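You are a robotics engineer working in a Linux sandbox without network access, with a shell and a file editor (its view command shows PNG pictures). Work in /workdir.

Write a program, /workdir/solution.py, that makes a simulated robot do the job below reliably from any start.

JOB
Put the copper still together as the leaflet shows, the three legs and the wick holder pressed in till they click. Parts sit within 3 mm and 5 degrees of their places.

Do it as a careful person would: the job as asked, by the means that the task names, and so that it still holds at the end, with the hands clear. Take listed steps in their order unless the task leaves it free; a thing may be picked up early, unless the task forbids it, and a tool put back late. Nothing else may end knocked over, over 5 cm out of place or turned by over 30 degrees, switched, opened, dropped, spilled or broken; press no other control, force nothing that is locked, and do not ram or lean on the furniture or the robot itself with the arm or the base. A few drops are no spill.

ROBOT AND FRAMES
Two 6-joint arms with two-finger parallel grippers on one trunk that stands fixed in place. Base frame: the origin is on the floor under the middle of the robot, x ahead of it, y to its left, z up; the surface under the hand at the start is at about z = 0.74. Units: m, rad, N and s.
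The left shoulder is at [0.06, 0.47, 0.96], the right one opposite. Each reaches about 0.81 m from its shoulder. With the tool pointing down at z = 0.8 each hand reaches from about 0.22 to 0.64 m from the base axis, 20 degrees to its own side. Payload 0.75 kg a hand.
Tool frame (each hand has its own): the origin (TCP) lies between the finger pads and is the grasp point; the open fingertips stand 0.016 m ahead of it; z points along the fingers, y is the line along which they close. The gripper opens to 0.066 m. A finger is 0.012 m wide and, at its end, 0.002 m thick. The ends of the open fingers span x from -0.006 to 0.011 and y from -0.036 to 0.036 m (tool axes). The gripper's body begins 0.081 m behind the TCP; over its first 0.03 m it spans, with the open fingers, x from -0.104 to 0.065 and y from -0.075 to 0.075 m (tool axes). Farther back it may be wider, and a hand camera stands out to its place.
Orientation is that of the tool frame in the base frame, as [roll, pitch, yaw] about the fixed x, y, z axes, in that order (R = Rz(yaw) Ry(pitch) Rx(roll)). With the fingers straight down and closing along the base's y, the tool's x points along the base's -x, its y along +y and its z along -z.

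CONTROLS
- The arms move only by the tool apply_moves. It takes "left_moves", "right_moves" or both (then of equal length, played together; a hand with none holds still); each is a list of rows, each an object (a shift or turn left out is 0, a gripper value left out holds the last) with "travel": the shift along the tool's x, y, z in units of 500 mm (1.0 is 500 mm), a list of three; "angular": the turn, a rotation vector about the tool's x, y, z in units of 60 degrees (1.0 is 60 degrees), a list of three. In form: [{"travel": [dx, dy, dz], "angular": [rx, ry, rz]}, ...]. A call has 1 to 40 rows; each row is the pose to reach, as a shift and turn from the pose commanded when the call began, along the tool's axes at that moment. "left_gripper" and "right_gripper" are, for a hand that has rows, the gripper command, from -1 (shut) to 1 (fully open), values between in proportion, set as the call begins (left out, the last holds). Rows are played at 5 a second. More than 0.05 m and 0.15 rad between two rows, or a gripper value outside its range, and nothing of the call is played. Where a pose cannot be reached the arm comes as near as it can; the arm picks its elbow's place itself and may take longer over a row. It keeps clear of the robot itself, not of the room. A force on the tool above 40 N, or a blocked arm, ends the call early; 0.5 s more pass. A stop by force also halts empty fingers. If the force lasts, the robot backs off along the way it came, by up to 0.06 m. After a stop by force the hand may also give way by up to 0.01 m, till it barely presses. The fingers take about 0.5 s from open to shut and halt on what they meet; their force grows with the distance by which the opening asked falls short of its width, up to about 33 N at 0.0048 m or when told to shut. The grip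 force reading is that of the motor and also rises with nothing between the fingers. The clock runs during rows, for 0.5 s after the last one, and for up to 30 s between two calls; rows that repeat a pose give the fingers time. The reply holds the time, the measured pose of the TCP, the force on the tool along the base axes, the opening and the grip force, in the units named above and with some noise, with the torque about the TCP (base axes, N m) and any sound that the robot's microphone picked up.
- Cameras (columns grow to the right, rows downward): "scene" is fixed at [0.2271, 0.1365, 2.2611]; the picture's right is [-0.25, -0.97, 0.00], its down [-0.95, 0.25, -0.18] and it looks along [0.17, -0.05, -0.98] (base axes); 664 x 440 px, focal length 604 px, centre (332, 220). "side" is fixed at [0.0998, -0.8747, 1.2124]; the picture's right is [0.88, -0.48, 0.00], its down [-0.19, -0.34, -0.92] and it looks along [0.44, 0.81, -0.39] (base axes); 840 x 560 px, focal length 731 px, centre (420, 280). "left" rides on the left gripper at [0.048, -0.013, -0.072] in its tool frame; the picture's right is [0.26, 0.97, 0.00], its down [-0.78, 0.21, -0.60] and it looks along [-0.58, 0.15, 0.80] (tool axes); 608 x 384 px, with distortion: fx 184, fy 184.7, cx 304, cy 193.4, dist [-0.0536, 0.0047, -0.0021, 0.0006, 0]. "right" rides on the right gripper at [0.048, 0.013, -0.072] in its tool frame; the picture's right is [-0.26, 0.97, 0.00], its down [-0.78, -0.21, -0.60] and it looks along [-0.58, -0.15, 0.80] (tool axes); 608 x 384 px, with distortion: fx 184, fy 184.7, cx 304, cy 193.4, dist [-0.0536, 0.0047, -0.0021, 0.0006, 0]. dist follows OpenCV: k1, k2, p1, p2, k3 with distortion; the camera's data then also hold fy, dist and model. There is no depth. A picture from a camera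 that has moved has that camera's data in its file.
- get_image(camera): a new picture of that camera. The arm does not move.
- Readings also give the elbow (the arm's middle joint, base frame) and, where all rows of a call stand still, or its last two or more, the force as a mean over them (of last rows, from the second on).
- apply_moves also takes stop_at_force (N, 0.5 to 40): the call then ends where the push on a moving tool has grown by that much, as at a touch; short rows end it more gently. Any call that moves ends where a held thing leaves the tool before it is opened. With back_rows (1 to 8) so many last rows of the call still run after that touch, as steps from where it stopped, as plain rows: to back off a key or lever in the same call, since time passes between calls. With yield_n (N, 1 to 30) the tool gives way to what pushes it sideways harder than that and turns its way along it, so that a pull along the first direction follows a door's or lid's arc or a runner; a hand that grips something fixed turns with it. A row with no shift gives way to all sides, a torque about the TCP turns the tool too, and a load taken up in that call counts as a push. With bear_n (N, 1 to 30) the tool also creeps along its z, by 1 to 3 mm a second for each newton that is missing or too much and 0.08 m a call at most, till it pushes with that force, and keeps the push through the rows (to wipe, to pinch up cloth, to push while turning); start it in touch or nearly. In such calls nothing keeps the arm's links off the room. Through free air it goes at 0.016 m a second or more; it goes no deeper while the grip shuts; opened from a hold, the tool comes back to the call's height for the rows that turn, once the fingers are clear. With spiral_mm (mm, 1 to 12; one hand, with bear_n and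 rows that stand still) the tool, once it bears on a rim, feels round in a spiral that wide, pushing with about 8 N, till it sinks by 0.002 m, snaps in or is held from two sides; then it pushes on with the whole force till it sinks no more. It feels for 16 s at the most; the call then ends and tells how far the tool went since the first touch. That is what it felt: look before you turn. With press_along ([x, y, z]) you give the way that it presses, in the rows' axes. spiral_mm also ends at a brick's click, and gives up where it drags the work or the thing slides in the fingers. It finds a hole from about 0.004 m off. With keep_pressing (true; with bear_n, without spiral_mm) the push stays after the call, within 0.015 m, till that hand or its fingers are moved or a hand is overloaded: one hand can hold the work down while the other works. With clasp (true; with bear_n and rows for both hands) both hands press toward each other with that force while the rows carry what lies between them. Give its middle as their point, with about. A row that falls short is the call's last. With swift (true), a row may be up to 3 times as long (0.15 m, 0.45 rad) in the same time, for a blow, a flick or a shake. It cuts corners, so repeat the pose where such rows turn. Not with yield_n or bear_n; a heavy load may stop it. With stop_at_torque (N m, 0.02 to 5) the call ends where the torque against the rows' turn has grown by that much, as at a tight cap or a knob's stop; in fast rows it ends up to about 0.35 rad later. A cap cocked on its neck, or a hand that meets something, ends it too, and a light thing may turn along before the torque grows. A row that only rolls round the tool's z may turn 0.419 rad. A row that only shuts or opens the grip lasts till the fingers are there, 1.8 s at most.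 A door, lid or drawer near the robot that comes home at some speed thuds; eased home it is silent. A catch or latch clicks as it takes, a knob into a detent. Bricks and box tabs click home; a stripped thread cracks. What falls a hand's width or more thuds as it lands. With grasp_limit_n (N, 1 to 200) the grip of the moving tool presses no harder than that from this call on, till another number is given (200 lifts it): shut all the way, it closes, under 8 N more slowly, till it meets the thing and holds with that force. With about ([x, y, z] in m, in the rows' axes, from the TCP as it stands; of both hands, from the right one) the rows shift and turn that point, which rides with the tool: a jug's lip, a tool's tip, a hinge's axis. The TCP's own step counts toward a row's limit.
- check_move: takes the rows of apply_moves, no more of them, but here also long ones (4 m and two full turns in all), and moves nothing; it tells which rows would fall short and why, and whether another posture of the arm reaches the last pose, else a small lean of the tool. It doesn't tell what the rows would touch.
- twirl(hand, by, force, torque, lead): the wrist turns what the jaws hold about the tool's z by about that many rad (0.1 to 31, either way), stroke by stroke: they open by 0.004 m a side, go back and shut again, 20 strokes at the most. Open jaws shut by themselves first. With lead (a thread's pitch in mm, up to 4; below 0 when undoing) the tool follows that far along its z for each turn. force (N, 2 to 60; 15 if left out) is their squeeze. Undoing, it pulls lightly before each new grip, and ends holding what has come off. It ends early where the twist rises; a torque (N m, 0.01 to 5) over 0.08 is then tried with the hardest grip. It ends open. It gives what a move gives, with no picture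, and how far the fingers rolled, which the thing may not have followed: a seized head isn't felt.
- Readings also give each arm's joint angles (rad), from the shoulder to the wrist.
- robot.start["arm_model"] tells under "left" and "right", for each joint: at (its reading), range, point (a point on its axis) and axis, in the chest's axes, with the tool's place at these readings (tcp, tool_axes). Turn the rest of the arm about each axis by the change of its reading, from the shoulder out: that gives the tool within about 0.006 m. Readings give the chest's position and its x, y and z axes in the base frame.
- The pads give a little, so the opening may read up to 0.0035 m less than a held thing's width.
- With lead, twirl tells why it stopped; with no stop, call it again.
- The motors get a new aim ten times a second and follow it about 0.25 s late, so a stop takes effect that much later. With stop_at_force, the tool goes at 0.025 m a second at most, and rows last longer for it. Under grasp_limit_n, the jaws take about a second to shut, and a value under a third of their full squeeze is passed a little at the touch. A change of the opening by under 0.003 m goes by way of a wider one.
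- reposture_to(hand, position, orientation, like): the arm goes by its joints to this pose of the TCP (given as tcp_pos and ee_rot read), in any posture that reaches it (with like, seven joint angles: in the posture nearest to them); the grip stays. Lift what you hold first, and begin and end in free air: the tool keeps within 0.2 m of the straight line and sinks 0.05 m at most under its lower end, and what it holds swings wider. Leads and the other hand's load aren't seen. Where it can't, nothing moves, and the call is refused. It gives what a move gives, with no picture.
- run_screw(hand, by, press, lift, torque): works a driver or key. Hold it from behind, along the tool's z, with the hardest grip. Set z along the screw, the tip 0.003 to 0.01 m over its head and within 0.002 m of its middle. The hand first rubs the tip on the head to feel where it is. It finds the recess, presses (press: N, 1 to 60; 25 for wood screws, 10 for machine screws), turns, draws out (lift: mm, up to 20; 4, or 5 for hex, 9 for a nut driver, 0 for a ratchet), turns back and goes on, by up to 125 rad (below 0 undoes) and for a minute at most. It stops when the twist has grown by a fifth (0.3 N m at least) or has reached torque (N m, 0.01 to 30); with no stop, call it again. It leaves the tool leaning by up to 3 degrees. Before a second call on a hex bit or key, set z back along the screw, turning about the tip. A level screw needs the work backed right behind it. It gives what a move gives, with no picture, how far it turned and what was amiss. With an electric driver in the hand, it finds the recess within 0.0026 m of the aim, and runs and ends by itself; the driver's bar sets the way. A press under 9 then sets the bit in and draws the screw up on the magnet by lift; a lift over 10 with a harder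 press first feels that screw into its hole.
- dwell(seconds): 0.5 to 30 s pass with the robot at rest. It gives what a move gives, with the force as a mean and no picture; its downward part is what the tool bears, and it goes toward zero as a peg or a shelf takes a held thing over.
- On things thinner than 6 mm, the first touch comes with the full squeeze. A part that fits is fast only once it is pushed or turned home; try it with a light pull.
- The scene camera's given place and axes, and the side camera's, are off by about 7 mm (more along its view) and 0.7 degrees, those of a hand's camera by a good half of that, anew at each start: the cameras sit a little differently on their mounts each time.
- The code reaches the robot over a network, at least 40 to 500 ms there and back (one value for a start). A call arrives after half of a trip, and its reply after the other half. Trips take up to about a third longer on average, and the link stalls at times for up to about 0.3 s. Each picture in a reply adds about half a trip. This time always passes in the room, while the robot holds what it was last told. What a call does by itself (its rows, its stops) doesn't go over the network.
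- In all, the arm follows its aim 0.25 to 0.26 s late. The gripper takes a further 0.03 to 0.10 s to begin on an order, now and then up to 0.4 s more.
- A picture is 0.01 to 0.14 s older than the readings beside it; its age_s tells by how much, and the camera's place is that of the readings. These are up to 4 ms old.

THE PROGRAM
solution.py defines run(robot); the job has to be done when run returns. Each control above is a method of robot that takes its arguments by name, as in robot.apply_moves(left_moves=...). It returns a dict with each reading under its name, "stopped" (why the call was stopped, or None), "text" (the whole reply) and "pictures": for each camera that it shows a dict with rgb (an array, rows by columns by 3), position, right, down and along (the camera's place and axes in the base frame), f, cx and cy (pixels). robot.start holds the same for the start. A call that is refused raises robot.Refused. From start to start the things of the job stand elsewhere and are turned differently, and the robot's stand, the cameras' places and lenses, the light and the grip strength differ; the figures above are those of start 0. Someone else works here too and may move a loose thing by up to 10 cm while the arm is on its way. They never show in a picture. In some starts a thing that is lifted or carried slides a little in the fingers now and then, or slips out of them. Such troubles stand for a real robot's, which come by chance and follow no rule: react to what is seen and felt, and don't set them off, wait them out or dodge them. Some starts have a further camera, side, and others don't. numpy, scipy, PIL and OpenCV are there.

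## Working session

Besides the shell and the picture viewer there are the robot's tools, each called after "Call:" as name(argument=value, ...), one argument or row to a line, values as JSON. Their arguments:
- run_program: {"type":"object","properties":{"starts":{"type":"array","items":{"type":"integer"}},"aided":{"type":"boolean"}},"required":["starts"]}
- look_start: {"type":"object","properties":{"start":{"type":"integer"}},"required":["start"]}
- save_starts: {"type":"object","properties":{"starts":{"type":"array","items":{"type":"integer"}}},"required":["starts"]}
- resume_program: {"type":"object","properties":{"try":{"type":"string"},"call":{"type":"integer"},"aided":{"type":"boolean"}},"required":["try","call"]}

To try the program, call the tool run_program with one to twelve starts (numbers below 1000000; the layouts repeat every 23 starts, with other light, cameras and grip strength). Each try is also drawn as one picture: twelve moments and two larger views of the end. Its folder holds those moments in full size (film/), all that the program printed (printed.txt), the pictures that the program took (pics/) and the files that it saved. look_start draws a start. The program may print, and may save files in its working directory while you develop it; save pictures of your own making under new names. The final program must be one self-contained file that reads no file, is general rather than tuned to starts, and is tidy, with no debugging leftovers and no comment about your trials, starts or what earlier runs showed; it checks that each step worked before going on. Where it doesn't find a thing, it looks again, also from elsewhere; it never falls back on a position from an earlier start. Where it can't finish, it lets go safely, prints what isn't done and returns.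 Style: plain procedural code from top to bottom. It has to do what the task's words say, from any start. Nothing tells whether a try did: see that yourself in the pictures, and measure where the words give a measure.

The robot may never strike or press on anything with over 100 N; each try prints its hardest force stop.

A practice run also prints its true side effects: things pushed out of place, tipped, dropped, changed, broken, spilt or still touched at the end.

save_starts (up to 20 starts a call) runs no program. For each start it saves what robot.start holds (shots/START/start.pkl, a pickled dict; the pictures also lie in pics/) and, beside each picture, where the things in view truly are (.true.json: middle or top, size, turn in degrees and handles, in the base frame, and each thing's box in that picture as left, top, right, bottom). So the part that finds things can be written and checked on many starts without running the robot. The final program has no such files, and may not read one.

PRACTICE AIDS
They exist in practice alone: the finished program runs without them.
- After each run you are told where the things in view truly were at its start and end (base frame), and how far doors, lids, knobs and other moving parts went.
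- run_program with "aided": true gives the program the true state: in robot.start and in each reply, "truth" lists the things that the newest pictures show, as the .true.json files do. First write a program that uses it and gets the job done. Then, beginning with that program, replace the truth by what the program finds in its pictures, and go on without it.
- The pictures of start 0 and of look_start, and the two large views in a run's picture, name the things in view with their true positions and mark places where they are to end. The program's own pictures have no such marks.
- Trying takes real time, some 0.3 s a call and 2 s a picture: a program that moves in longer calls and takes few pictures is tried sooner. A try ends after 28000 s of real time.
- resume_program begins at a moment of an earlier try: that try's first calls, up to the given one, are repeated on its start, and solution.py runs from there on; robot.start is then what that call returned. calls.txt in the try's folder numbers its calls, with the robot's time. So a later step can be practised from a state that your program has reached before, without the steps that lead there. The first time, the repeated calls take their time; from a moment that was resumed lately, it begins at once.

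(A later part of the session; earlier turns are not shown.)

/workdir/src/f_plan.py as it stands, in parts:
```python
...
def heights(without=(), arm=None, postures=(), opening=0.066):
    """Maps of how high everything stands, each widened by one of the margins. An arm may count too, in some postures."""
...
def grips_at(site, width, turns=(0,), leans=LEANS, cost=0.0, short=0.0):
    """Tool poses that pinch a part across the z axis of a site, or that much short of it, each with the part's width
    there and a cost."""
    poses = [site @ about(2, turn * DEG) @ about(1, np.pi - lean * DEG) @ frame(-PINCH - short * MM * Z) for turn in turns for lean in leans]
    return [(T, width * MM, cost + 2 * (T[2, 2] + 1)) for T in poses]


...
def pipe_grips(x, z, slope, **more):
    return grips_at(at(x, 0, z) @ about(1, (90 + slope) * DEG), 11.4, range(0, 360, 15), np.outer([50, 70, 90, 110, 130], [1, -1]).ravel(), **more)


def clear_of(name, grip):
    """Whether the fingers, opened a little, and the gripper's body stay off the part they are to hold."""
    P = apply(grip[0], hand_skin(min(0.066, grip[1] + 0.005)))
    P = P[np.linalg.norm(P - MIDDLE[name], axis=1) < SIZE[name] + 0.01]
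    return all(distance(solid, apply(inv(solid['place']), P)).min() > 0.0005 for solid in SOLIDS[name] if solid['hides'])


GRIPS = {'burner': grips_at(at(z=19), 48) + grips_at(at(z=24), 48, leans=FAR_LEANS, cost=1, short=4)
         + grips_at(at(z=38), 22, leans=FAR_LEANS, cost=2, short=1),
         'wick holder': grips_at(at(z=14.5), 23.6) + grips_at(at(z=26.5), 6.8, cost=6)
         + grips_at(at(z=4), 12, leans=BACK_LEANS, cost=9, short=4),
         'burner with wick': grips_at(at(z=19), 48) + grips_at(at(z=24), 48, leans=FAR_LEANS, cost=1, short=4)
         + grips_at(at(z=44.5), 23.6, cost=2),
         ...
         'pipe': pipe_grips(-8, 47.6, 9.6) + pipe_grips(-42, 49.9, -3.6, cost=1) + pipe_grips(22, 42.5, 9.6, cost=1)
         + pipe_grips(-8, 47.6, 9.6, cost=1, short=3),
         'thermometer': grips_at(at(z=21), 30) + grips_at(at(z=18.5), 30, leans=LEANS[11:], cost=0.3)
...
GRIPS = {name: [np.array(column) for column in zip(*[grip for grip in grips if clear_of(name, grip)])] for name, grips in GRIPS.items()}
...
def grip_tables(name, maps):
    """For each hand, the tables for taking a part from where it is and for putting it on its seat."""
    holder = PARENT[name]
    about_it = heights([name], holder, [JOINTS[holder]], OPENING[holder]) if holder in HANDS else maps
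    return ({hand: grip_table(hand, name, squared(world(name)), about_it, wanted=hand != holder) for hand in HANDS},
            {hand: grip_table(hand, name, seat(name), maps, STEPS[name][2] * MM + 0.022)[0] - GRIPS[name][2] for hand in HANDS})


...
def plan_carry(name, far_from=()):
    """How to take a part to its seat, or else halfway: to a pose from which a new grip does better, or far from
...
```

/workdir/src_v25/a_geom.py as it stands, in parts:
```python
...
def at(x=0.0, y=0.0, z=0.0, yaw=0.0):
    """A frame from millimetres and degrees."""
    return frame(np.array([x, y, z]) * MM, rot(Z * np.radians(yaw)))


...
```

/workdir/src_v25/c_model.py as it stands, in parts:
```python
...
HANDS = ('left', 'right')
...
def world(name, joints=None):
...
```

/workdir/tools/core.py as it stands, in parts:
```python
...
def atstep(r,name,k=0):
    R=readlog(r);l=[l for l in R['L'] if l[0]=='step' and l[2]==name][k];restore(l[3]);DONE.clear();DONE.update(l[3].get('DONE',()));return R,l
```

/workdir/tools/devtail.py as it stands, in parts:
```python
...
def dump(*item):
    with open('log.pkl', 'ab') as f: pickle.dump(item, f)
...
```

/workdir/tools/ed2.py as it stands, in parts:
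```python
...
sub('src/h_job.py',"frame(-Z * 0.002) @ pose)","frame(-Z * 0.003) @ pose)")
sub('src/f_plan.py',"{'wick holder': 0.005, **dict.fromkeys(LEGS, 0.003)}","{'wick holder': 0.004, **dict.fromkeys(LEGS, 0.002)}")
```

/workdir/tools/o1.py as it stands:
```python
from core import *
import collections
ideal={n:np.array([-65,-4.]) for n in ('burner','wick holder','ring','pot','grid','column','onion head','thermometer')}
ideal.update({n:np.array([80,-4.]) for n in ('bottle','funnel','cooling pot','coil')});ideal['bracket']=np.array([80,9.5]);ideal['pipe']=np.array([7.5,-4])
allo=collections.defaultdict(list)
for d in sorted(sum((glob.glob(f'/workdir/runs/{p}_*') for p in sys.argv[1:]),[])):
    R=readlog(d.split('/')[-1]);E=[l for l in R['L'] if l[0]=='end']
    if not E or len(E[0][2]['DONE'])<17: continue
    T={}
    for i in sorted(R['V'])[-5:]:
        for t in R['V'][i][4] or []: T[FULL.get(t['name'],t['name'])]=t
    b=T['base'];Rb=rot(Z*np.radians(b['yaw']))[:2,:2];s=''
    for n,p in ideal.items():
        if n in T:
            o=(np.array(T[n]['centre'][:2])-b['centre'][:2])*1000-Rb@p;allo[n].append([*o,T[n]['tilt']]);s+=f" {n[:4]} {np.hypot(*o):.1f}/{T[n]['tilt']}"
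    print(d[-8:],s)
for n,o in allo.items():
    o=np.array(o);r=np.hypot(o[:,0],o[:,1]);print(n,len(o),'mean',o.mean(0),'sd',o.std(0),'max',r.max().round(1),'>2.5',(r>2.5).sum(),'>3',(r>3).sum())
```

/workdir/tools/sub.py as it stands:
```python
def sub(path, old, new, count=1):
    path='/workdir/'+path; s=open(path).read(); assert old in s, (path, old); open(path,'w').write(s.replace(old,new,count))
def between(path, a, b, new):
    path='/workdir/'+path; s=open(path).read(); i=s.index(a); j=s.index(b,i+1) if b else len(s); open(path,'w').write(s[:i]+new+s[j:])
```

```bash
cd /workdir; grep -l ERROR runs/030_*/trace.txt; awk '/STEP pipe/{f=1} f' runs/030_start140/trace.txt | cut -c1-220; for s in 135 143 141; do echo == $s; grep "STEP\|REPLY\|review\|examine" runs/030_start$s/trace.txt | cut -c1-140; done; grep -h holes runs/030_*/trace.txt | awk '$5>0.5' ; cd tools; python3 o1.py 030 | tail -14; python3 y1.py 030
```

```text
[627 p267 908s] STEP pipe
[627 p267 908s] plan pipe right -5.0 False
[632 p268 928s] pick pipe 0.72 [-43.9  -3.3  30.9   8.   -5.3  -1.5]
[634 p269 930s] pick pipe 0.73 [-15.8   2.2  15.9   1.6   2.4   1.8]
[636 p270 931s] pick pipe 0.71 [ 1.9  1.7  0.6 -4.1  4.9 -5.3]
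[638 p271 932s] pick pipe 0.7 [ 0.5 -0.2  0.  -1.   1.6 -1.6]
[640 p271 935s] shut 10.8 30.6
[641 p271 937s] REPLY ['stopped in row 9 (right hand): the held thing left the tool; the commanded pose is now the measured one']
[646 p272 949s] examine pipe 14.27 [ 705.5 -242.2  749.2] 1
[652 p275 963s] recognise pipe 54 0.52
[652 p275 963s] STEP pipe
[652 p275 963s] plan pipe left -inf False
[652 p275 963s] STEP pipe
[652 p275 963s] plan pipe left -inf False
[652 p275 963s] STEP pipe
[652 p275 963s] plan pipe left -inf False
[652 p275 963s] STEP pipe
[652 p275 963s] plan pipe left -inf False
[652 p275 963s] STEP pipe
[652 p275 963s] plan pipe left -inf False
[652 p275 963s] STEP pipe
[652 p275 963s] plan pipe left -inf False
[652 p275 963s] STEP pipe
[652 p275 963s] plan pipe left -inf False
[652 p275 963s] STEP pipe
[652 p275 963s] plan pipe left -inf False
== 135
[34 p16 73s] examine thermometer 13.97 [384.8 294.1 755.2] 15
[40 p19 115s] STEP burner
[75 p33 161s] STEP wick holder
[103 p45 201s] REPLY ['heard: snap']
[112 p49 210s] STEP first leg
[194 p97 285s] STEP second leg
[226 p111 327s] REPLY ['heard: snap']
[233 p115 332s] STEP third leg
[263 p129 374s] REPLY ['heard: snap']
[270 p133 379s] STEP ring
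[305 p149 426s] STEP pot
[336 p163 467s] STEP grid
[371 p178 516s] STEP column
[406 p194 560s] STEP onion head
[432 p202 600s] STEP onion head
[471 p220 648s] STEP bottle
[500 p232 689s] STEP funnel
[534 p247 734s] STEP bracket
[570 p260 788s] STEP cooling pot
[609 p275 840s] STEP coil
[613 p276 850s] review coil 2
[620 p279 865s] examine coil 14.34 [ 327.2 -378.   740.1] 1
[626 p282 876s] STEP coil
[697 p313 950s] STEP pipe
[732 p329 993s] STEP thermometer
== 143
[34 p16 74s] STEP burner
[66 p28 146s] STEP wick holder
[97 p41 189s] REPLY ['heard: snap']
[106 p45 199s] STEP first leg
[138 p59 241s] REPLY ['heard: snap']
[145 p63 247s] STEP second leg
[183 p75 299s] REPLY ['heard: snap']
[190 p79 304s] STEP third leg
[214 p89 343s] REPLY ['heard: snap']
[221 p93 348s] STEP ring
[249 p105 392s] STEP pot
[284 p121 437s] STEP grid
[319 p136 491s] STEP column
[347 p148 536s] STEP onion head
[378 p160 581s] STEP bottle
[391 p164 611s] REPLY ['stopped in row 8 (right hand): the held thing left the tool; the commanded pose is now the measured one']
[396 p165 623s] examine bottle 13.47 [ 294.8 -286.   757.5] 1
[402 p168 635s] STEP bottle
[428 p176 678s] review burner 2
[431 p177 688s] STEP bottle
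[466 p193 733s] STEP funnel
[477 p196 754s] review funnel 2
[484 p199 769s] examine funnel 7.03 [ 521.5 -234.1  749.9] 1
[490 p202 783s] STEP funnel
[507 p208 819s] STEP funnel
[543 p220 883s] review bottle 2
[545 p221 892s] STEP funnel
[576 p234 934s] STEP bracket
[688 p285 1058s] STEP bracket
[723 p299 1106s] STEP cooling pot
[761 p314 1158s] STEP coil
[800 p327 1212s] STEP pipe
[830 p339 1261s] STEP thermometer
== 141
[34 p16 80s] examine wick holder 16.38 [669.2 410.2 739.9] 15
[43 p20 135s] examine cooling pot 6.44 [ 344.6 -256.4  749.2] 1
[49 p23 147s] examine cooling pot 2.64 [176.5 -48.6 766.6] 1
[55 p26 159s] examine cooling pot 2.16 [176.3 -94.5 766.4] 1
[61 p29 170s] examine cooling pot 2.04 [ 631.6 -246.8  741. ] 1
[67 p32 183s] examine cooling pot 1.63 [ 332.2 -253.2  825.7] 1
[103 p49 270s] STEP burner
[144 p67 350s] STEP wick holder
[184 p84 412s] REPLY ['heard: snap']
[193 p88 421s] STEP first leg
[221 p100 462s] REPLY ['heard: snap']
[228 p104 467s] STEP second leg
[253 p114 503s] REPLY ['heard: snap']
[260 p118 508s] STEP third leg
[288 p130 548s] REPLY ['heard: snap']
[295 p134 554s] STEP ring
[323 p146 597s] STEP pot
[356 p160 639s] STEP grid
[387 p172 683s] STEP column
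[419 p186 728s] STEP onion head
[453 p200 775s] review coil 4
[455 p201 782s] STEP bottle
[484 p213 816s] review coil 7
[486 p214 827s] STEP funnel
[515 p226 867s] review coil 7
[518 p227 879s] STEP bracket
[564 p247 934s] review coil 10
[571 p250 959s] examine cooling pot 6.7 [ 342.3 -255.   748.4] 1
[577 p253 972s] examine cooling pot 3.99 [176.4 -80.8 766.1] 1
[583 p256 984s] examine cooling pot 3.7 [ 633.6 -255.   741.5] 1
[589 p259 996s] examine cooling pot 2.07 [ 325.3 -254.   829.8] 1
[631 p279 1126s] STEP cooling pot
[669 p292 1182s] review coil 5
[676 p295 1205s] examine coil 13.28 [ 340.  -253.6  748.9] 1
[682 p298 1218s] STEP coil
[716 p310 1266s] STEP pipe
[748 p324 1311s] STEP thermometer
burner 7 mean [-0.52  0.13  0.  ] sd [0.39 0.37 0.  ] max 1.3 >2.5 0 >3 0
wick holder 7 mean [-0.52  0.13  0.43] sd [0.39 0.37 0.49] max 1.3 >2.5 0 >3 0
ring 7 mean [ 0.33 -0.01  0.  ] sd [0.58 0.15 0.  ] max 1.1 >2.5 0 >3 0
pot 7 mean [ 0.76 -0.3   0.  ] sd [0.76 0.77 0.  ] max 1.9 >2.5 0 >3 0
grid 7 mean [ 0.33 -0.01  0.  ] sd [1.05 0.79 0.  ] max 2.1 >2.5 0 >3 0
column 7 mean [ 0.48 -0.44  0.  ] sd [0.97 0.69 0.  ] max 1.9 >2.5 0 >3 0
onion head 7 mean [ 0.9  -0.15  0.  ] sd [0.52 0.3  0.  ] max 1.6 >2.5 0 >3 0
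thermometer 7 mean [ 0.9 -0.3  0. ] sd [1.23 0.45 0.  ] max 2.8 >2.5 2 >3 0
bottle 7 mean [0.02 0.05 0.  ] sd [0.7  0.27 0.  ] max 1.5 >2.5 0 >3 0
funnel 7 mean [0.02 0.33 0.  ] sd [0.76 0.37 0.  ] max 1.5 >2.5 0 >3 0
cooling pot 7 mean [0.59 0.19 1.  ] sd [0.69 0.67 0.  ] max 1.5 >2.5 0 >3 0
coil 7 mean [0.31 0.05 1.  ] sd [0.53 0.65 0.  ] max 1.5 >2.5 0 >3 0
bracket 7 mean [-0.02 -0.11  1.  ] sd [0.65 0.48 0.  ] max 1.2 >2.5 0 >3 0
pipe 7 mean [ 0.18 -0.41  0.  ] sd [0.74 0.45 0.  ] max 1.7 >2.5 0 >3 0
burner 8 tilted>3 0 stalled 0 last h pct [-0.7 -0.   0.2  0.5  1. ] check h [-0.7 -0.1  0.2  0.6  0.8] downs 2.0
wick holder 8 tilted>3 0 stalled 0 last h pct [-1.9  0.7  1.2  1.9  2.1] check h [2.1 4.5 5.3 5.8 6. ] downs 3.4
first leg 8 tilted>3 0 stalled 1 last h pct [-1.2 -1.  -0.8  0.3  0.8] check h [0.7 1.  1.1 2.1 2.9] downs 3.0
second leg 8 tilted>3 0 stalled 0 last h pct [-1.2 -0.9 -0.4  0.5  0.7] check h [0.9 1.  1.7 2.1 2.6] downs 3.9
third leg 8 tilted>3 0 stalled 0 last h pct [-1.8 -0.9 -0.2  0.3  1.7] check h [0.2 1.1 1.9 2.2 3.6] downs 3.4
ring 9 tilted>3 1 stalled 1 last h pct [-0.2 -0.1  0.   0.5  0.8] check h [-0.3 -0.2  0.   0.4  0.8] downs 2.7
pot 8 tilted>3 0 stalled 0 last h pct [-0.6 -0.4  0.   0.6  1.4] check h [-0.6 -0.5 -0.1  0.2  1.4] downs 2.6
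grid 8 tilted>3 0 stalled 0 last h pct [0.1 0.6 0.8 0.9 1.1] check h [-0.   0.5  0.6  0.8  0.9] downs 4.0
column 8 tilted>3 0 stalled 0 last h pct [0.7 0.7 0.8 0.9 0.9] check h [0.6 0.7 0.8 0.8 1. ] downs 3.0
onion head 8 tilted>3 0 stalled 0 last h pct [-0.1  0.5  0.8  0.9  1.2] check h [-0.   0.4  0.8  1.1  1.5] downs 3.2
bottle 8 tilted>3 0 stalled 0 last h pct [-0.2  0.1  0.3  0.5  1. ] check h [0.  0.2 0.3 0.7 1.1] downs 2.0
funnel 8 tilted>3 0 stalled 0 last h pct [-0.8 -0.5 -0.2  0.3  0.7] check h [-0.5 -0.3 -0.2  0.1  0.6] downs 3.2
bracket 22 tilted>3 2 stalled 15 last h pct [0.2 0.6 0.8 0.9 1.2] check h [0.3 0.6 0.8 1.1 1.2] downs 4.4
cooling pot 9 tilted>3 0 stalled 1 last h pct [0.5 0.8 0.9 0.9 1.7] check h [0.3 0.6 0.7 0.9 1.5] downs 7.6
coil 11 tilted>3 0 stalled 2 last h pct [-0.   0.3  1.1  2.   2.5] check h [0.1 0.4 1.  2.1 2.4] downs 8.2
pipe 7 tilted>3 0 stalled 2 last h pct [-0.1  0.1  0.3  0.4  0.6] check h [0.  0.2 0.4 0.6 0.8] downs 3.6
thermometer 9 tilted>3 0 stalled 2 last h pct [-0.   0.3  0.8  0.9  1.9] check h [0.  0.5 0.6 1.  1.7] downs 3.6
```

View /workdir/runs/030_start140/film.png

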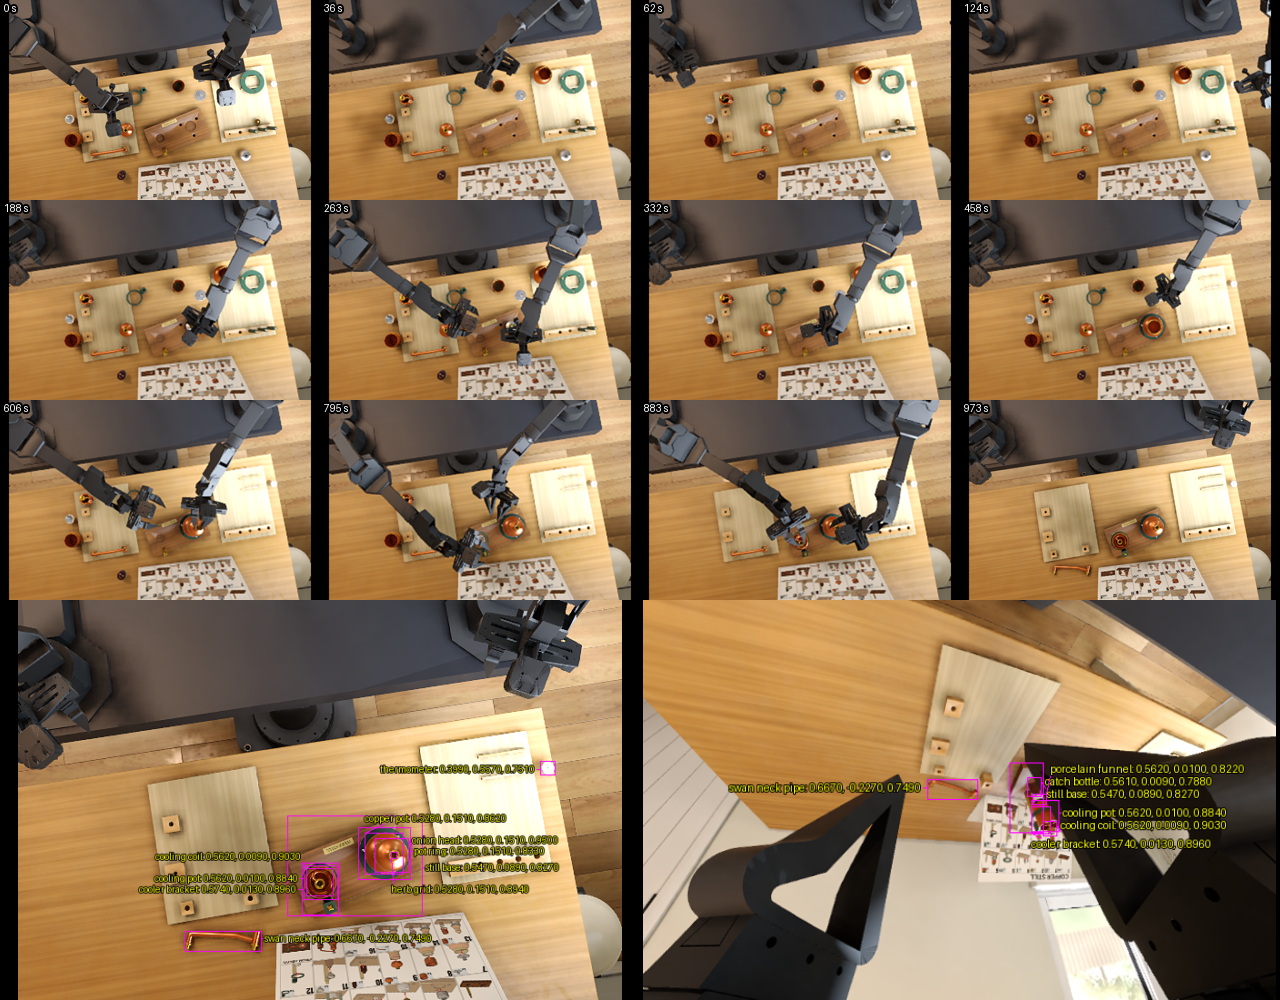

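```bash
cd /workdir/tools; export OPENBLAS_NUM_THREADS=1; cat > x6.py <<'E'
from core import *
import core
R,l=atstep('030_start140','pipe',1);st=l[3]
pickle.dump(st,open('/tmp/st140.pkl','wb'))
print(world('pipe'),len(GRIPS['pipe'][0]))
maps=heights(['pipe']);first,last=grip_tables('pipe',maps)
print({h:(first[h][0].max(),last[h].max()) for h in HANDS})
t=time.time();p=plan_carry('pipe');print(time.time()-t,p)
E
python3 x6.py; cat > ed4.py <<'E'
from sub import *
sub('src/f_plan.py',"""         + pipe_grips(-8, 47.6, 9.6, cost=1, short=3),""","""         + pipe_grips(-8, 47.6, 9.6, cost=1, short=3) + end_grips(-72.5, 63, 14.6) + end_grips(72.5, 20, 12),""")
sub('src/f_plan.py',"""def clear_of(""","""def end_grips(x, z, width):
    return grips_at(at(x, 0, z), width, (75, 90, 105, -75, -90, -105), np.outer([36, 48, 60, 120, 132, 144], [1, -1]).ravel(), 6, 2)


def clear_of(""")
E
python3 ed4.py; python3 x6.py
```

```text
[[-0.33 -0.15 -0.93  0.71]
 [-0.94 -0.03  0.34 -0.24]
 [-0.08  0.99 -0.13  0.75]
 [ 0.    0.    0.    1.  ]] 892
{'left': (np.float64(-inf), np.float64(-0.9053049149928734)), 'right': (np.float64(-inf), np.float64(-2.046299430527011))}
plan pipe left -inf False
0.061914920806884766 None
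[[-0.33 -0.15 -0.93  0.71]
 [-0.94 -0.03  0.34 -0.24]
 [-0.08  0.99 -0.13  0.75]
 [ 0.    0.    0.    1.  ]] 968
{'left': (np.float64(-inf), np.float64(-0.9053049149928734)), 'right': (np.float64(-inf), np.float64(-2.046299430527011))}
plan pipe left -inf False
0.07823729515075684 None
```

```bash
cd /workdir; awk '/STEP first leg/{f=1} /STEP second/{f=0} f' runs/030_start135/trace.txt | cut -c1-170; awk '/STEP bracket/{f=1} /STEP cooling/{f=0} f' runs/030_start143/trace.txt | cut -c1-170
```

```text
[112 p49 210s] STEP first leg
[112 p49 210s] plan first leg left -1.55 False
[116 p50 223s] pick first leg 0.77 [  6.6   1.3  51.7  -8.  -11.   -4.5]
[118 p51 225s] pick first leg 0.73 [ 4.   0.4 25.1  2.7 -4.8  1.6]
[120 p52 227s] pick first leg 0.77 [ 2.   0.  -0.6  2.9  5.9 -2.8]
[122 p53 228s] pick first leg 0.75 [-0.2 -0.4 -2.1 -0.6 -1.9  6.5]
[124 p54 230s] pick first leg 0.76 [-0.2 -1.  -1.2  2.4 -1.3  0.3]
[126 p54 232s] shut 14.5 32.7
[128 p55 234s] lifted 14.5 0.67 [ 0.1  0.1  0.3 19.3  2.4 -3.4]
[132 p57 245s] check 0.65 0.7 0.7 [ -0.4  -1.5  32.9 -14.4   1.2  -0. ]
[135 p59 247s] check 0.63 0.71 0.71 [ 0.3  1.4 23.2 -0.1  5.1  0. ]
[138 p61 248s] check 0.61 0.71 0.71 [ 0.8  0.4 17.2 -0.3 -3.2  0. ]
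[139 p61 250s] down [-0.9 -0.6  9.6  2.3  5.  -0. ] [-0.5 27.3 -0.7  2.7  2.6 -5.3] [2.3, -1.6, 2.7]
[140 p61 251s] down [ 0.5 -0.   1.9  1.2 -4.   0. ] [-2.9 19.4  3.7  4.  -7.5 -2.1] [-9.2, 5.3, 1.6]
[141 p61 252s] down [-0.2 -0.1 -1.1  1.4  1.4 -0. ] [-2.4 23.4  2.   3.9 -0.1 -3.5] [4.2, -2.3, 4.4]
[143 p63 252s] check 0.62 0.7 0.7 [-0.1 -0.2  0.8 -2.2 -1.8  0. ]
[144 p63 254s] push 6 [8.5, -5.9, 14.0] [ 1.  36.9 11.2  3.1  5.5  1.6]
[146 p65 254s] check 0.62 0.7 0.7 [-0.  -0.1 -0.1 -2.4 -1.6  0. ]
[147 p65 256s] push 10 [10.3, -7.0, 17.1] [ 1.6 50.  12.9  7.1 13.2  1.7]
[149 p67 256s] check 0.64 0.7 0.7 [ 0.   0.   0.  -1.3 -3.  -0. ]
[150 p67 257s] push 14 [8.0, -6.1, 19.1] [ 1.8 60.2 15.8  6.2 17.2  0.7]
[152 p69 257s] check 0.63 0.7 0.7 [ 0.1 -0.  -0.1 -2.6 -3.2 -0. ]
[153 p69 259s] push 18 [12.5, -9.3, 20.3] [ 1.7 63.  15.5 10.  24.6 -3.2]
[155 p71 259s] wider first leg 0.42 0.64 13.04
[155 p71 259s] check 0.64 0.7 0.7 [ 0.3  0.1 -0.1 -0.4 -5.8 -0. ]
[158 p73 261s] wider base 0.45 0.71 50.27
[158 p73 261s] check 0.63 0.71 0.71 [ 0.4  0.1  0.3 -1.7 -7.9 -0. ]
[160 p75 261s] check 0.65 0.7 0.7 [ 0.3  0.1  0.5 -1.4 -5.6 -0. ]
[161 p75 264s] push 6 [5.6, -5.8, 12.4] [-0.1 35.8 13.7  7.7 -0.4 -2.1]
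[163 p77 264s] check 0.64 0.7 0.7 [ 0.2  0.1 -0.2 -1.2 -7.  -0. ]
[164 p77 266s] push 10 [-1.8, -0.7, 11.0] [-0.1 53.1  6.6  7.4 14.5 -2.7]
[166 p79 266s] check 0.64 0.72 0.72 [ 0.2  0.1  0.1 -1.  -4.9  0. ]
[167 p79 268s] push 14 [10.1, -7.2, 16.9] [ 0.3 56.8 24.1  9.6  6.2 -3.6]
[169 p81 268s] check 0.62 0.71 0.71 [ 0.2  0.2  0.1  0.3 -4.5 -0. ]
[170 p81 270s] push 18 [8.2, -6.1, 20.7] [ 0.6 65.7 31.5  8.  11.5  0.6]
[172 p83 270s] check 0.64 0.7 0.7 [ 0.3  0.1  0.  -1.  -6.3  0. ]
[175 p85 272s] wider base 0.33 0.69 64.55
[175 p85 272s] check 0.63 0.69 0.69 [ 0.5  0.1  0.3 -3.3 -9.8  0. ]
[177 p87 272s] check 0.63 0.68 0.68 [ 0.4  0.1  0.7 -3.1 -6.8 -0. ]
[178 p87 275s] push 6 [7.1, -5.4, 6.9] [ 2.4 35.3 15.   1.9 -5.7  0.4]
[180 p89 275s] check 0.63 0.69 0.69 [ 0.4  0.   0.1 -3.5 -6.6  0. ]
[181 p89 276s] push 10 [8.8, -5.5, 10.4] [ 2.4 44.9 22.   6.  -2.2 -1.3]
[183 p91 276s] check 0.64 0.69 0.69 [ 0.4  0.   0.2 -3.9 -5.7  0. ]
[184 p91 278s] push 14 [10.8, -7.9, 12.6] [ 2.9 56.8 22.8  7.3  6.1 -3.2]
[186 p93 278s] check 0.64 0.68 0.68 [ 0.3  0.2  0.1 -2.  -5.   0. ]
[187 p93 280s] push 18 [14.7, -9.6, 15.1] [ 2.  65.1 32.  10.1  7.7  0.3]
[189 p95 280s] check 0.64 0.68 0.68 [ 0.3  0.1  0.2 -2.3 -4.3 -0. ]
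[194 p97 285s] check 0.66 0.69 0.69 [-0.3 -0.2  0.  -3.3  6.   0. ]
[194 p97 285s] PLACED first leg 0.35 0.02 0.39 [-65.3  39.8  11. ] [-65.3  39.8  11. ]
[576 p234 934s] STEP bracket
[576 p234 934s] plan bracket left -6.87 False
[580 p235 948s] pick bracket 0.7 [35.   2.2 38.  -8.   5.2  4.8]
[582 p236 950s] pick bracket 0.61 [15.9 -1.5 16.4  5.9  3.7 -4.8]
[584 p237 951s] wider bracket 0.52 0.53 1.51
[584 p237 951s] pick bracket 0.52 [ 1.5 -0.   1.3  5.   0.4 -2.7]
[586 p238 953s] pick bracket 0.54 [ 0.9  0.  -0.6 -0.6  3.4  4.9]
[588 p238 956s] shut 30.1 29.1
[590 p239 958s] lifted 30.1 0.63 [ 0.1 -0.  -0.3  1.2 -0.2  0.4]
[594 p241 969s] wider base 0.48 0.49 -0.87
[594 p241 969s] check 0.61 0.48 0.48 [-0.4 -1.1 55.2 -7.5  2.9  4.8]
[597 p243 972s] check 0.6 0.5 0.5 [ 0.6 -1.2 41.5 -3.2 -4.8 -9. ]
[600 p245 974s] check 0.59 0.51 0.51 [ 0.  -0.  37.8  0.8 -4.7 -1.9]
[601 p245 975s] down [-0.8  1.9 34.3  8.5  0.   6.9] [-2.1 26.6  7.3 -9.3 -3.6  7.1] [0.7, 0.4, 3.3]
[602 p245 977s] drift [ 0.3 -0.7 35.  -2.4 -3.  -3.4]
[603 p245 978s] down [ 0.2  0.5 29.8  2.4 -5.7  3. ] [-1.8 26.6  1.2  3.7  1.8 -0.2] [3.3, -3.3, 6.8]
[604 p245 979s] down [  1.8   2.3  28.9  14.4 -10.8   0.9] [-1.  29.2 20.2 -4.1 -7.6  5.4] [3.6, -3.0, 10.4]
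[605 p245 981s] down [ 1.   1.4 22.3 12.3 -8.7  0.2] [ 1.  29.5 -0.6 -5.  10.1  2.5] [6.1, -5.9, 4.0]
[606 p245 982s] down [  1.5   1.5  19.5  10.7 -14.5   3.1] [ 0.2 32.8  4.5 -1.2  4.5  4.4] [-2.4, 1.6, 6.7]
[607 p245 984s] down [ 1.4  1.5 19.  15.6 -9.9  3. ] [ 0.7 34.9  9.3 -6.6  1.4 10.1] [-0.6, -0.9, 8.3]
[609 p247 984s] wider bracket 0.31 0.57 30.79
[609 p247 984s] check 0.57 0.55 0.55 [ -0.5  -0.4  22.9 -56.5  57.5   2. ]
[610 p247 987s] push 5 [-2.4, 1.9, 5.3] [ 1.4 37.3 10.6  6.2 10.1 12.4]
[612 p249 987s] check 0.57 0.55 0.55 [ -0.9  -0.5  22.3 -49.4  62.9  -1.4]
[615 p251 989s] check 0.56 0.52 0.52 [ -0.3   0.1  38.  -30.6  40.5   5.5]
[616 p251 991s] down [-0.6  0.5 30.9  0.8 -0.  -4.1] [  0.  -21.3   6.3   3.3  -5.1  -6.6] [13.6, -10.8, -0.2]
[617 p251 992s] down [ 1.2  1.1 30.   9.8 -7.2  3.7] [-0.7 28.4  9.3 -4.6 -1.9  5.5] [-2.0, 2.6, 6.5]
[618 p251 993s] down [ 0.8  1.  30.   8.8 -6.4 -2.4] [ 1.7 28.2 11.7 -1.6 -1.8 -0.5] [-2.2, 0.8, 6.9]
[620 p253 993s] check 0.56 0.54 0.54 [ 0.4  0.5 30.5 -0.8  4.3 -1.2]
[621 p253 995s] push 5 [4.1, -4.6, 4.3] [ 2.4 31.3 11.8  3.5  4.   2.9]
[623 p255 995s] check 0.55 0.54 0.54 [ -1.4  -0.4  25.2   7.6  25.1 -13.7]
[626 p257 997s] check 0.56 0.54 0.54 [-0.2 -0.1 26.8  0.1 -1.2 -0.7]
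[627 p257 999s] down [ 0.1  1.3 24.   8.  -8.8  1.1] [-3.7 32.9  7.9  4.1 -5.6 -3. ] [-0.6, 2.5, 5.7]
[628 p257 1000s] down [ 0.1  1.2 20.4  7.7 -7.7 -0.5] [-3.6 31.2  7.7  4.7 -4.7 -4. ] [-3.9, 4.6, 3.0]
[629 p257 1002s] down [ 0.4  1.6 20.   9.7 -9.9 -0.7] [-3.9 33.7 12.6  6.  -9.2 -6.4] [-10.7, 9.1, 5.8]
[630 p257 1003s] down [  0.5   2.5  19.4  15.6 -14.    0.2] [-4.4 35.4  5.8  5.7  3.2 -7.1] [0.8, 1.0, 10.3]
[632 p259 1003s] wider bracket 0.29 0.55 30.9
[632 p259 1003s] check 0.55 0.53 0.53 [ -0.2  -0.2  24.1 -68.1  68.9   3.5]
[633 p259 1006s] push 5 [-5.1, 2.2, 6.1] [ 2.  36.  13.1  5.6  6.7 13.7]
[635 p261 1006s] check 0.55 0.55 0.55 [ -0.8  -0.5  23.3 -61.2  75.2  -2.5]
[638 p263 1008s] wider base 0.46 0.49 17.84
[638 p263 1008s] check 0.52 0.46 0.46 [ -1.7  -1.2  26.  -53.8  61.6   0.5]
[639 p263 1012s] down [  3.6   1.2  31.2  18.9 -26.3  -1.9] [ 3.1  0.3 11.5  8.5 -0.2 -2.7] [7.4, -7.5, 1.2]
[640 p263 1013s] down [  0.8   3.3  34.8  11.5 -16.5  -1.2] [ -3.   28.9   5.6  19.    4.3 -17.9] [-10.2, 7.8, -1.6]
[642 p265 1013s] check 0.57 0.53 0.53 [ -1.2   3.9  35.1  10.2 -15.    0.8]
[645 p267 1015s] check 0.58 0.53 0.53 [-1.   2.8 43.9 13.3 -5.6  6.9]
[648 p269 1016s] check 0.58 0.51 0.51 [ 0.3  0.9 44.6  8.7 -5.3 -0.9]
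[649 p269 1018s] down [ 0.1  0.7 40.3  3.5 -5.1 -0.5] [-3.4 24.6  4.4  6.1  0.2 -7.4] [1.4, -2.1, 1.7]
[650 p269 1019s] down [ 0.9  1.3 37.1  4.9 -6.7 -0.8] [-3.  22.9 11.6  7.9 -3.6 -6.9] [-0.6, 1.8, 2.7]
[651 p269 1020s] down [ 1.7  1.5 35.3  6.3 -9.4 -2.1] [-2.6 22.5 15.5 11.2 -4.3 -9.7] [1.3, -0.2, 1.7]
[652 p269 1021s] drift [-0.  -0.  35.8 -2.  -0.6 -3.5]
[653 p269 1023s] down [  1.3   1.9  33.7   5.5 -10.4   3.3] [-3.  23.2 13.9  5.1 -2.9 -0.7] [-2.0, 1.8, 0.2]
[655 p271 1023s] check 0.56 0.52 0.52 [  1.6   1.4  33.2   9.  -11.    5.3]
[656 p271 1024s] push 5 [-8.9, 6.5, 4.2] [ 0.5 32.  14.7 11.5  0.3 -0.5]
[658 p273 1024s] check 0.56 0.54 0.54 [-0.1  0.1 29.7 10.2  9.5 -7.3]
[661 p275 1026s] check 0.57 0.51 0.51 [ 1.2 -0.9 38.4  4.1 -3.9 -3.8]
[664 p277 1028s] check 0.57 0.51 0.51 [ 0.3  1.  40.9  5.6 -4.7  4. ]
[665 p277 1029s] down [ 0.6 -0.2 36.2 -1.1 -4.3  1.7] [ 1.1 24.  -0.2 -1.  -4.1  5.8] [-10.3, 6.9, -0.2]
[666 p277 1030s] down [ 1.   1.  33.   6.4 -3.9 -3.9] [ 0.2 22.8 13.3  4.3 -6.  -4.3] [-0.8, -0.6, 1.7]
[667 p277 1032s] down [ 1.   0.9 31.6  5.4 -4.8 -3.6] [ -1.3  24.3  15.    8.3  -9.3 -10.7] [-0.7, 0.5, 5.5]
[668 p277 1033s] down [ 1.6  1.5 31.3  6.9 -9.2  2.9] [-1.  25.6 15.1  0.5 -6.   2.7] [-3.3, 3.2, 6.2]
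[670 p279 1033s] check 0.56 0.53 0.53 [ 1.9  1.7 32.  -5.3  3.3  3.3]
[673 p281 1035s] check 0.56 0.52 0.52 [ 1.   1.  38.7 -4.9  0.9 -0.9]
[682 p284 1051s] down [-0.2  0.4  3.2 -0.7 -2.   0.7] [  1.7  27.7 -11.6  -1.8  -1.3  -0.4] [-4.0, 7.3, 4.9]
[683 p284 1052s] down [ 0.7 -1.5  3.2 -4.3 -5.1 -0.5] [ 1.7 28.1 -3.7 -3.8 -5.   0.3] [-5.0, 10.4, 6.6]
[684 p284 1054s] down [ 1.2 -2.5  3.1 -4.2 -5.1 -0.3] [ 1.9 23.4 14.1 -5.  -8.9 -3.8] [0.0, 0.6, 7.2]
[688 p285 1058s] STEP bracket
[688 p285 1058s] plan bracket left -6.92 False
[692 p286 1066s] pick bracket 0.68 [31.6  0.1 39.   2.   5.  -1. ]
[694 p287 1068s] pick bracket 0.62 [16.7 -0.3 16.9 -0.2 -0.3 -0.4]
[696 p288 1070s] wider bracket 0.52 0.54 2.83
[696 p288 1070s] pick bracket 0.52 [ 0.5  0.3  0.6  1.4 -0.5 -1.5]
[698 p288 1073s] shut 30.4 28.6
[700 p289 1075s] lifted 30.4 0.61 [-0.2 -0.  -0.   9.9 -0.3 -7.5]
[704 p291 1086s] wider base 0.5 0.51 -0.3
[704 p291 1086s] check 0.61 0.5 0.5 [ 2.8 -1.  52.1 -9.5  3.9  2.3]
[707 p293 1090s] wider base 0.53 0.53 0.22
[707 p293 1090s] check 0.6 0.53 0.53 [-1.3 -1.  39.4  0.9  4.4 -8.2]
[710 p295 1092s] check 0.6 0.52 0.52 [-0.4  0.  38.5  3.4 -2.6 -0.5]
[711 p295 1094s] down [-0.5 -0.7 31.3 -0.1 -3.4  0.1] [ -1.8  29.2 -10.2   3.8   7.   -2.6] [1.8, -1.0, 2.7]
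[712 p295 1096s] down [-0.4 -0.6 24.2 -1.  -1.5 -1.9] [-2.  26.  -2.9  7.2  0.3 -4.7] [-10.7, 9.4, -1.6]
[713 p295 1097s] down [-0.2 -0.  15.7 -1.2 -1.6 -2.7] [ -2.8  24.3   9.5   8.5 -10.   -8.2] [1.7, -1.5, 2.8]
[714 p295 1098s] down [-0.2 -0.1  8.2 -1.3 -1.7 -3.5] [ -3.4  25.2  11.2   9.7 -12.6 -10.2] [-0.9, 0.2, 3.1]
[715 p295 1100s] down [-0.   0.   4.8 -0.1 -0.7 -2.5] [ -2.7  24.8  12.2   6.4 -13.   -7.6] [0.3, 0.8, 5.5]
[716 p295 1101s] down [-0.5 -0.2  0.6  0.9  0.2 -3.7] [-2.1 25.5  4.4  6.2 -5.8 -9.4] [1.9, -2.2, 4.4]
[718 p297 1101s] check 0.55 0.55 0.55 [-0.5 -0.4  0.7  1.6  0.9 -2.4]
[723 p299 1106s] check 0.6 0.49 0.49 [-0.2  0.1  0.1 15.1  1.3  1.9]
[723 p299 1106s] PLACED bracket 0.29 0.84 0.87 [ 79.8  -3.9 140.7] [ 79.8  -3.9 140.7]
```

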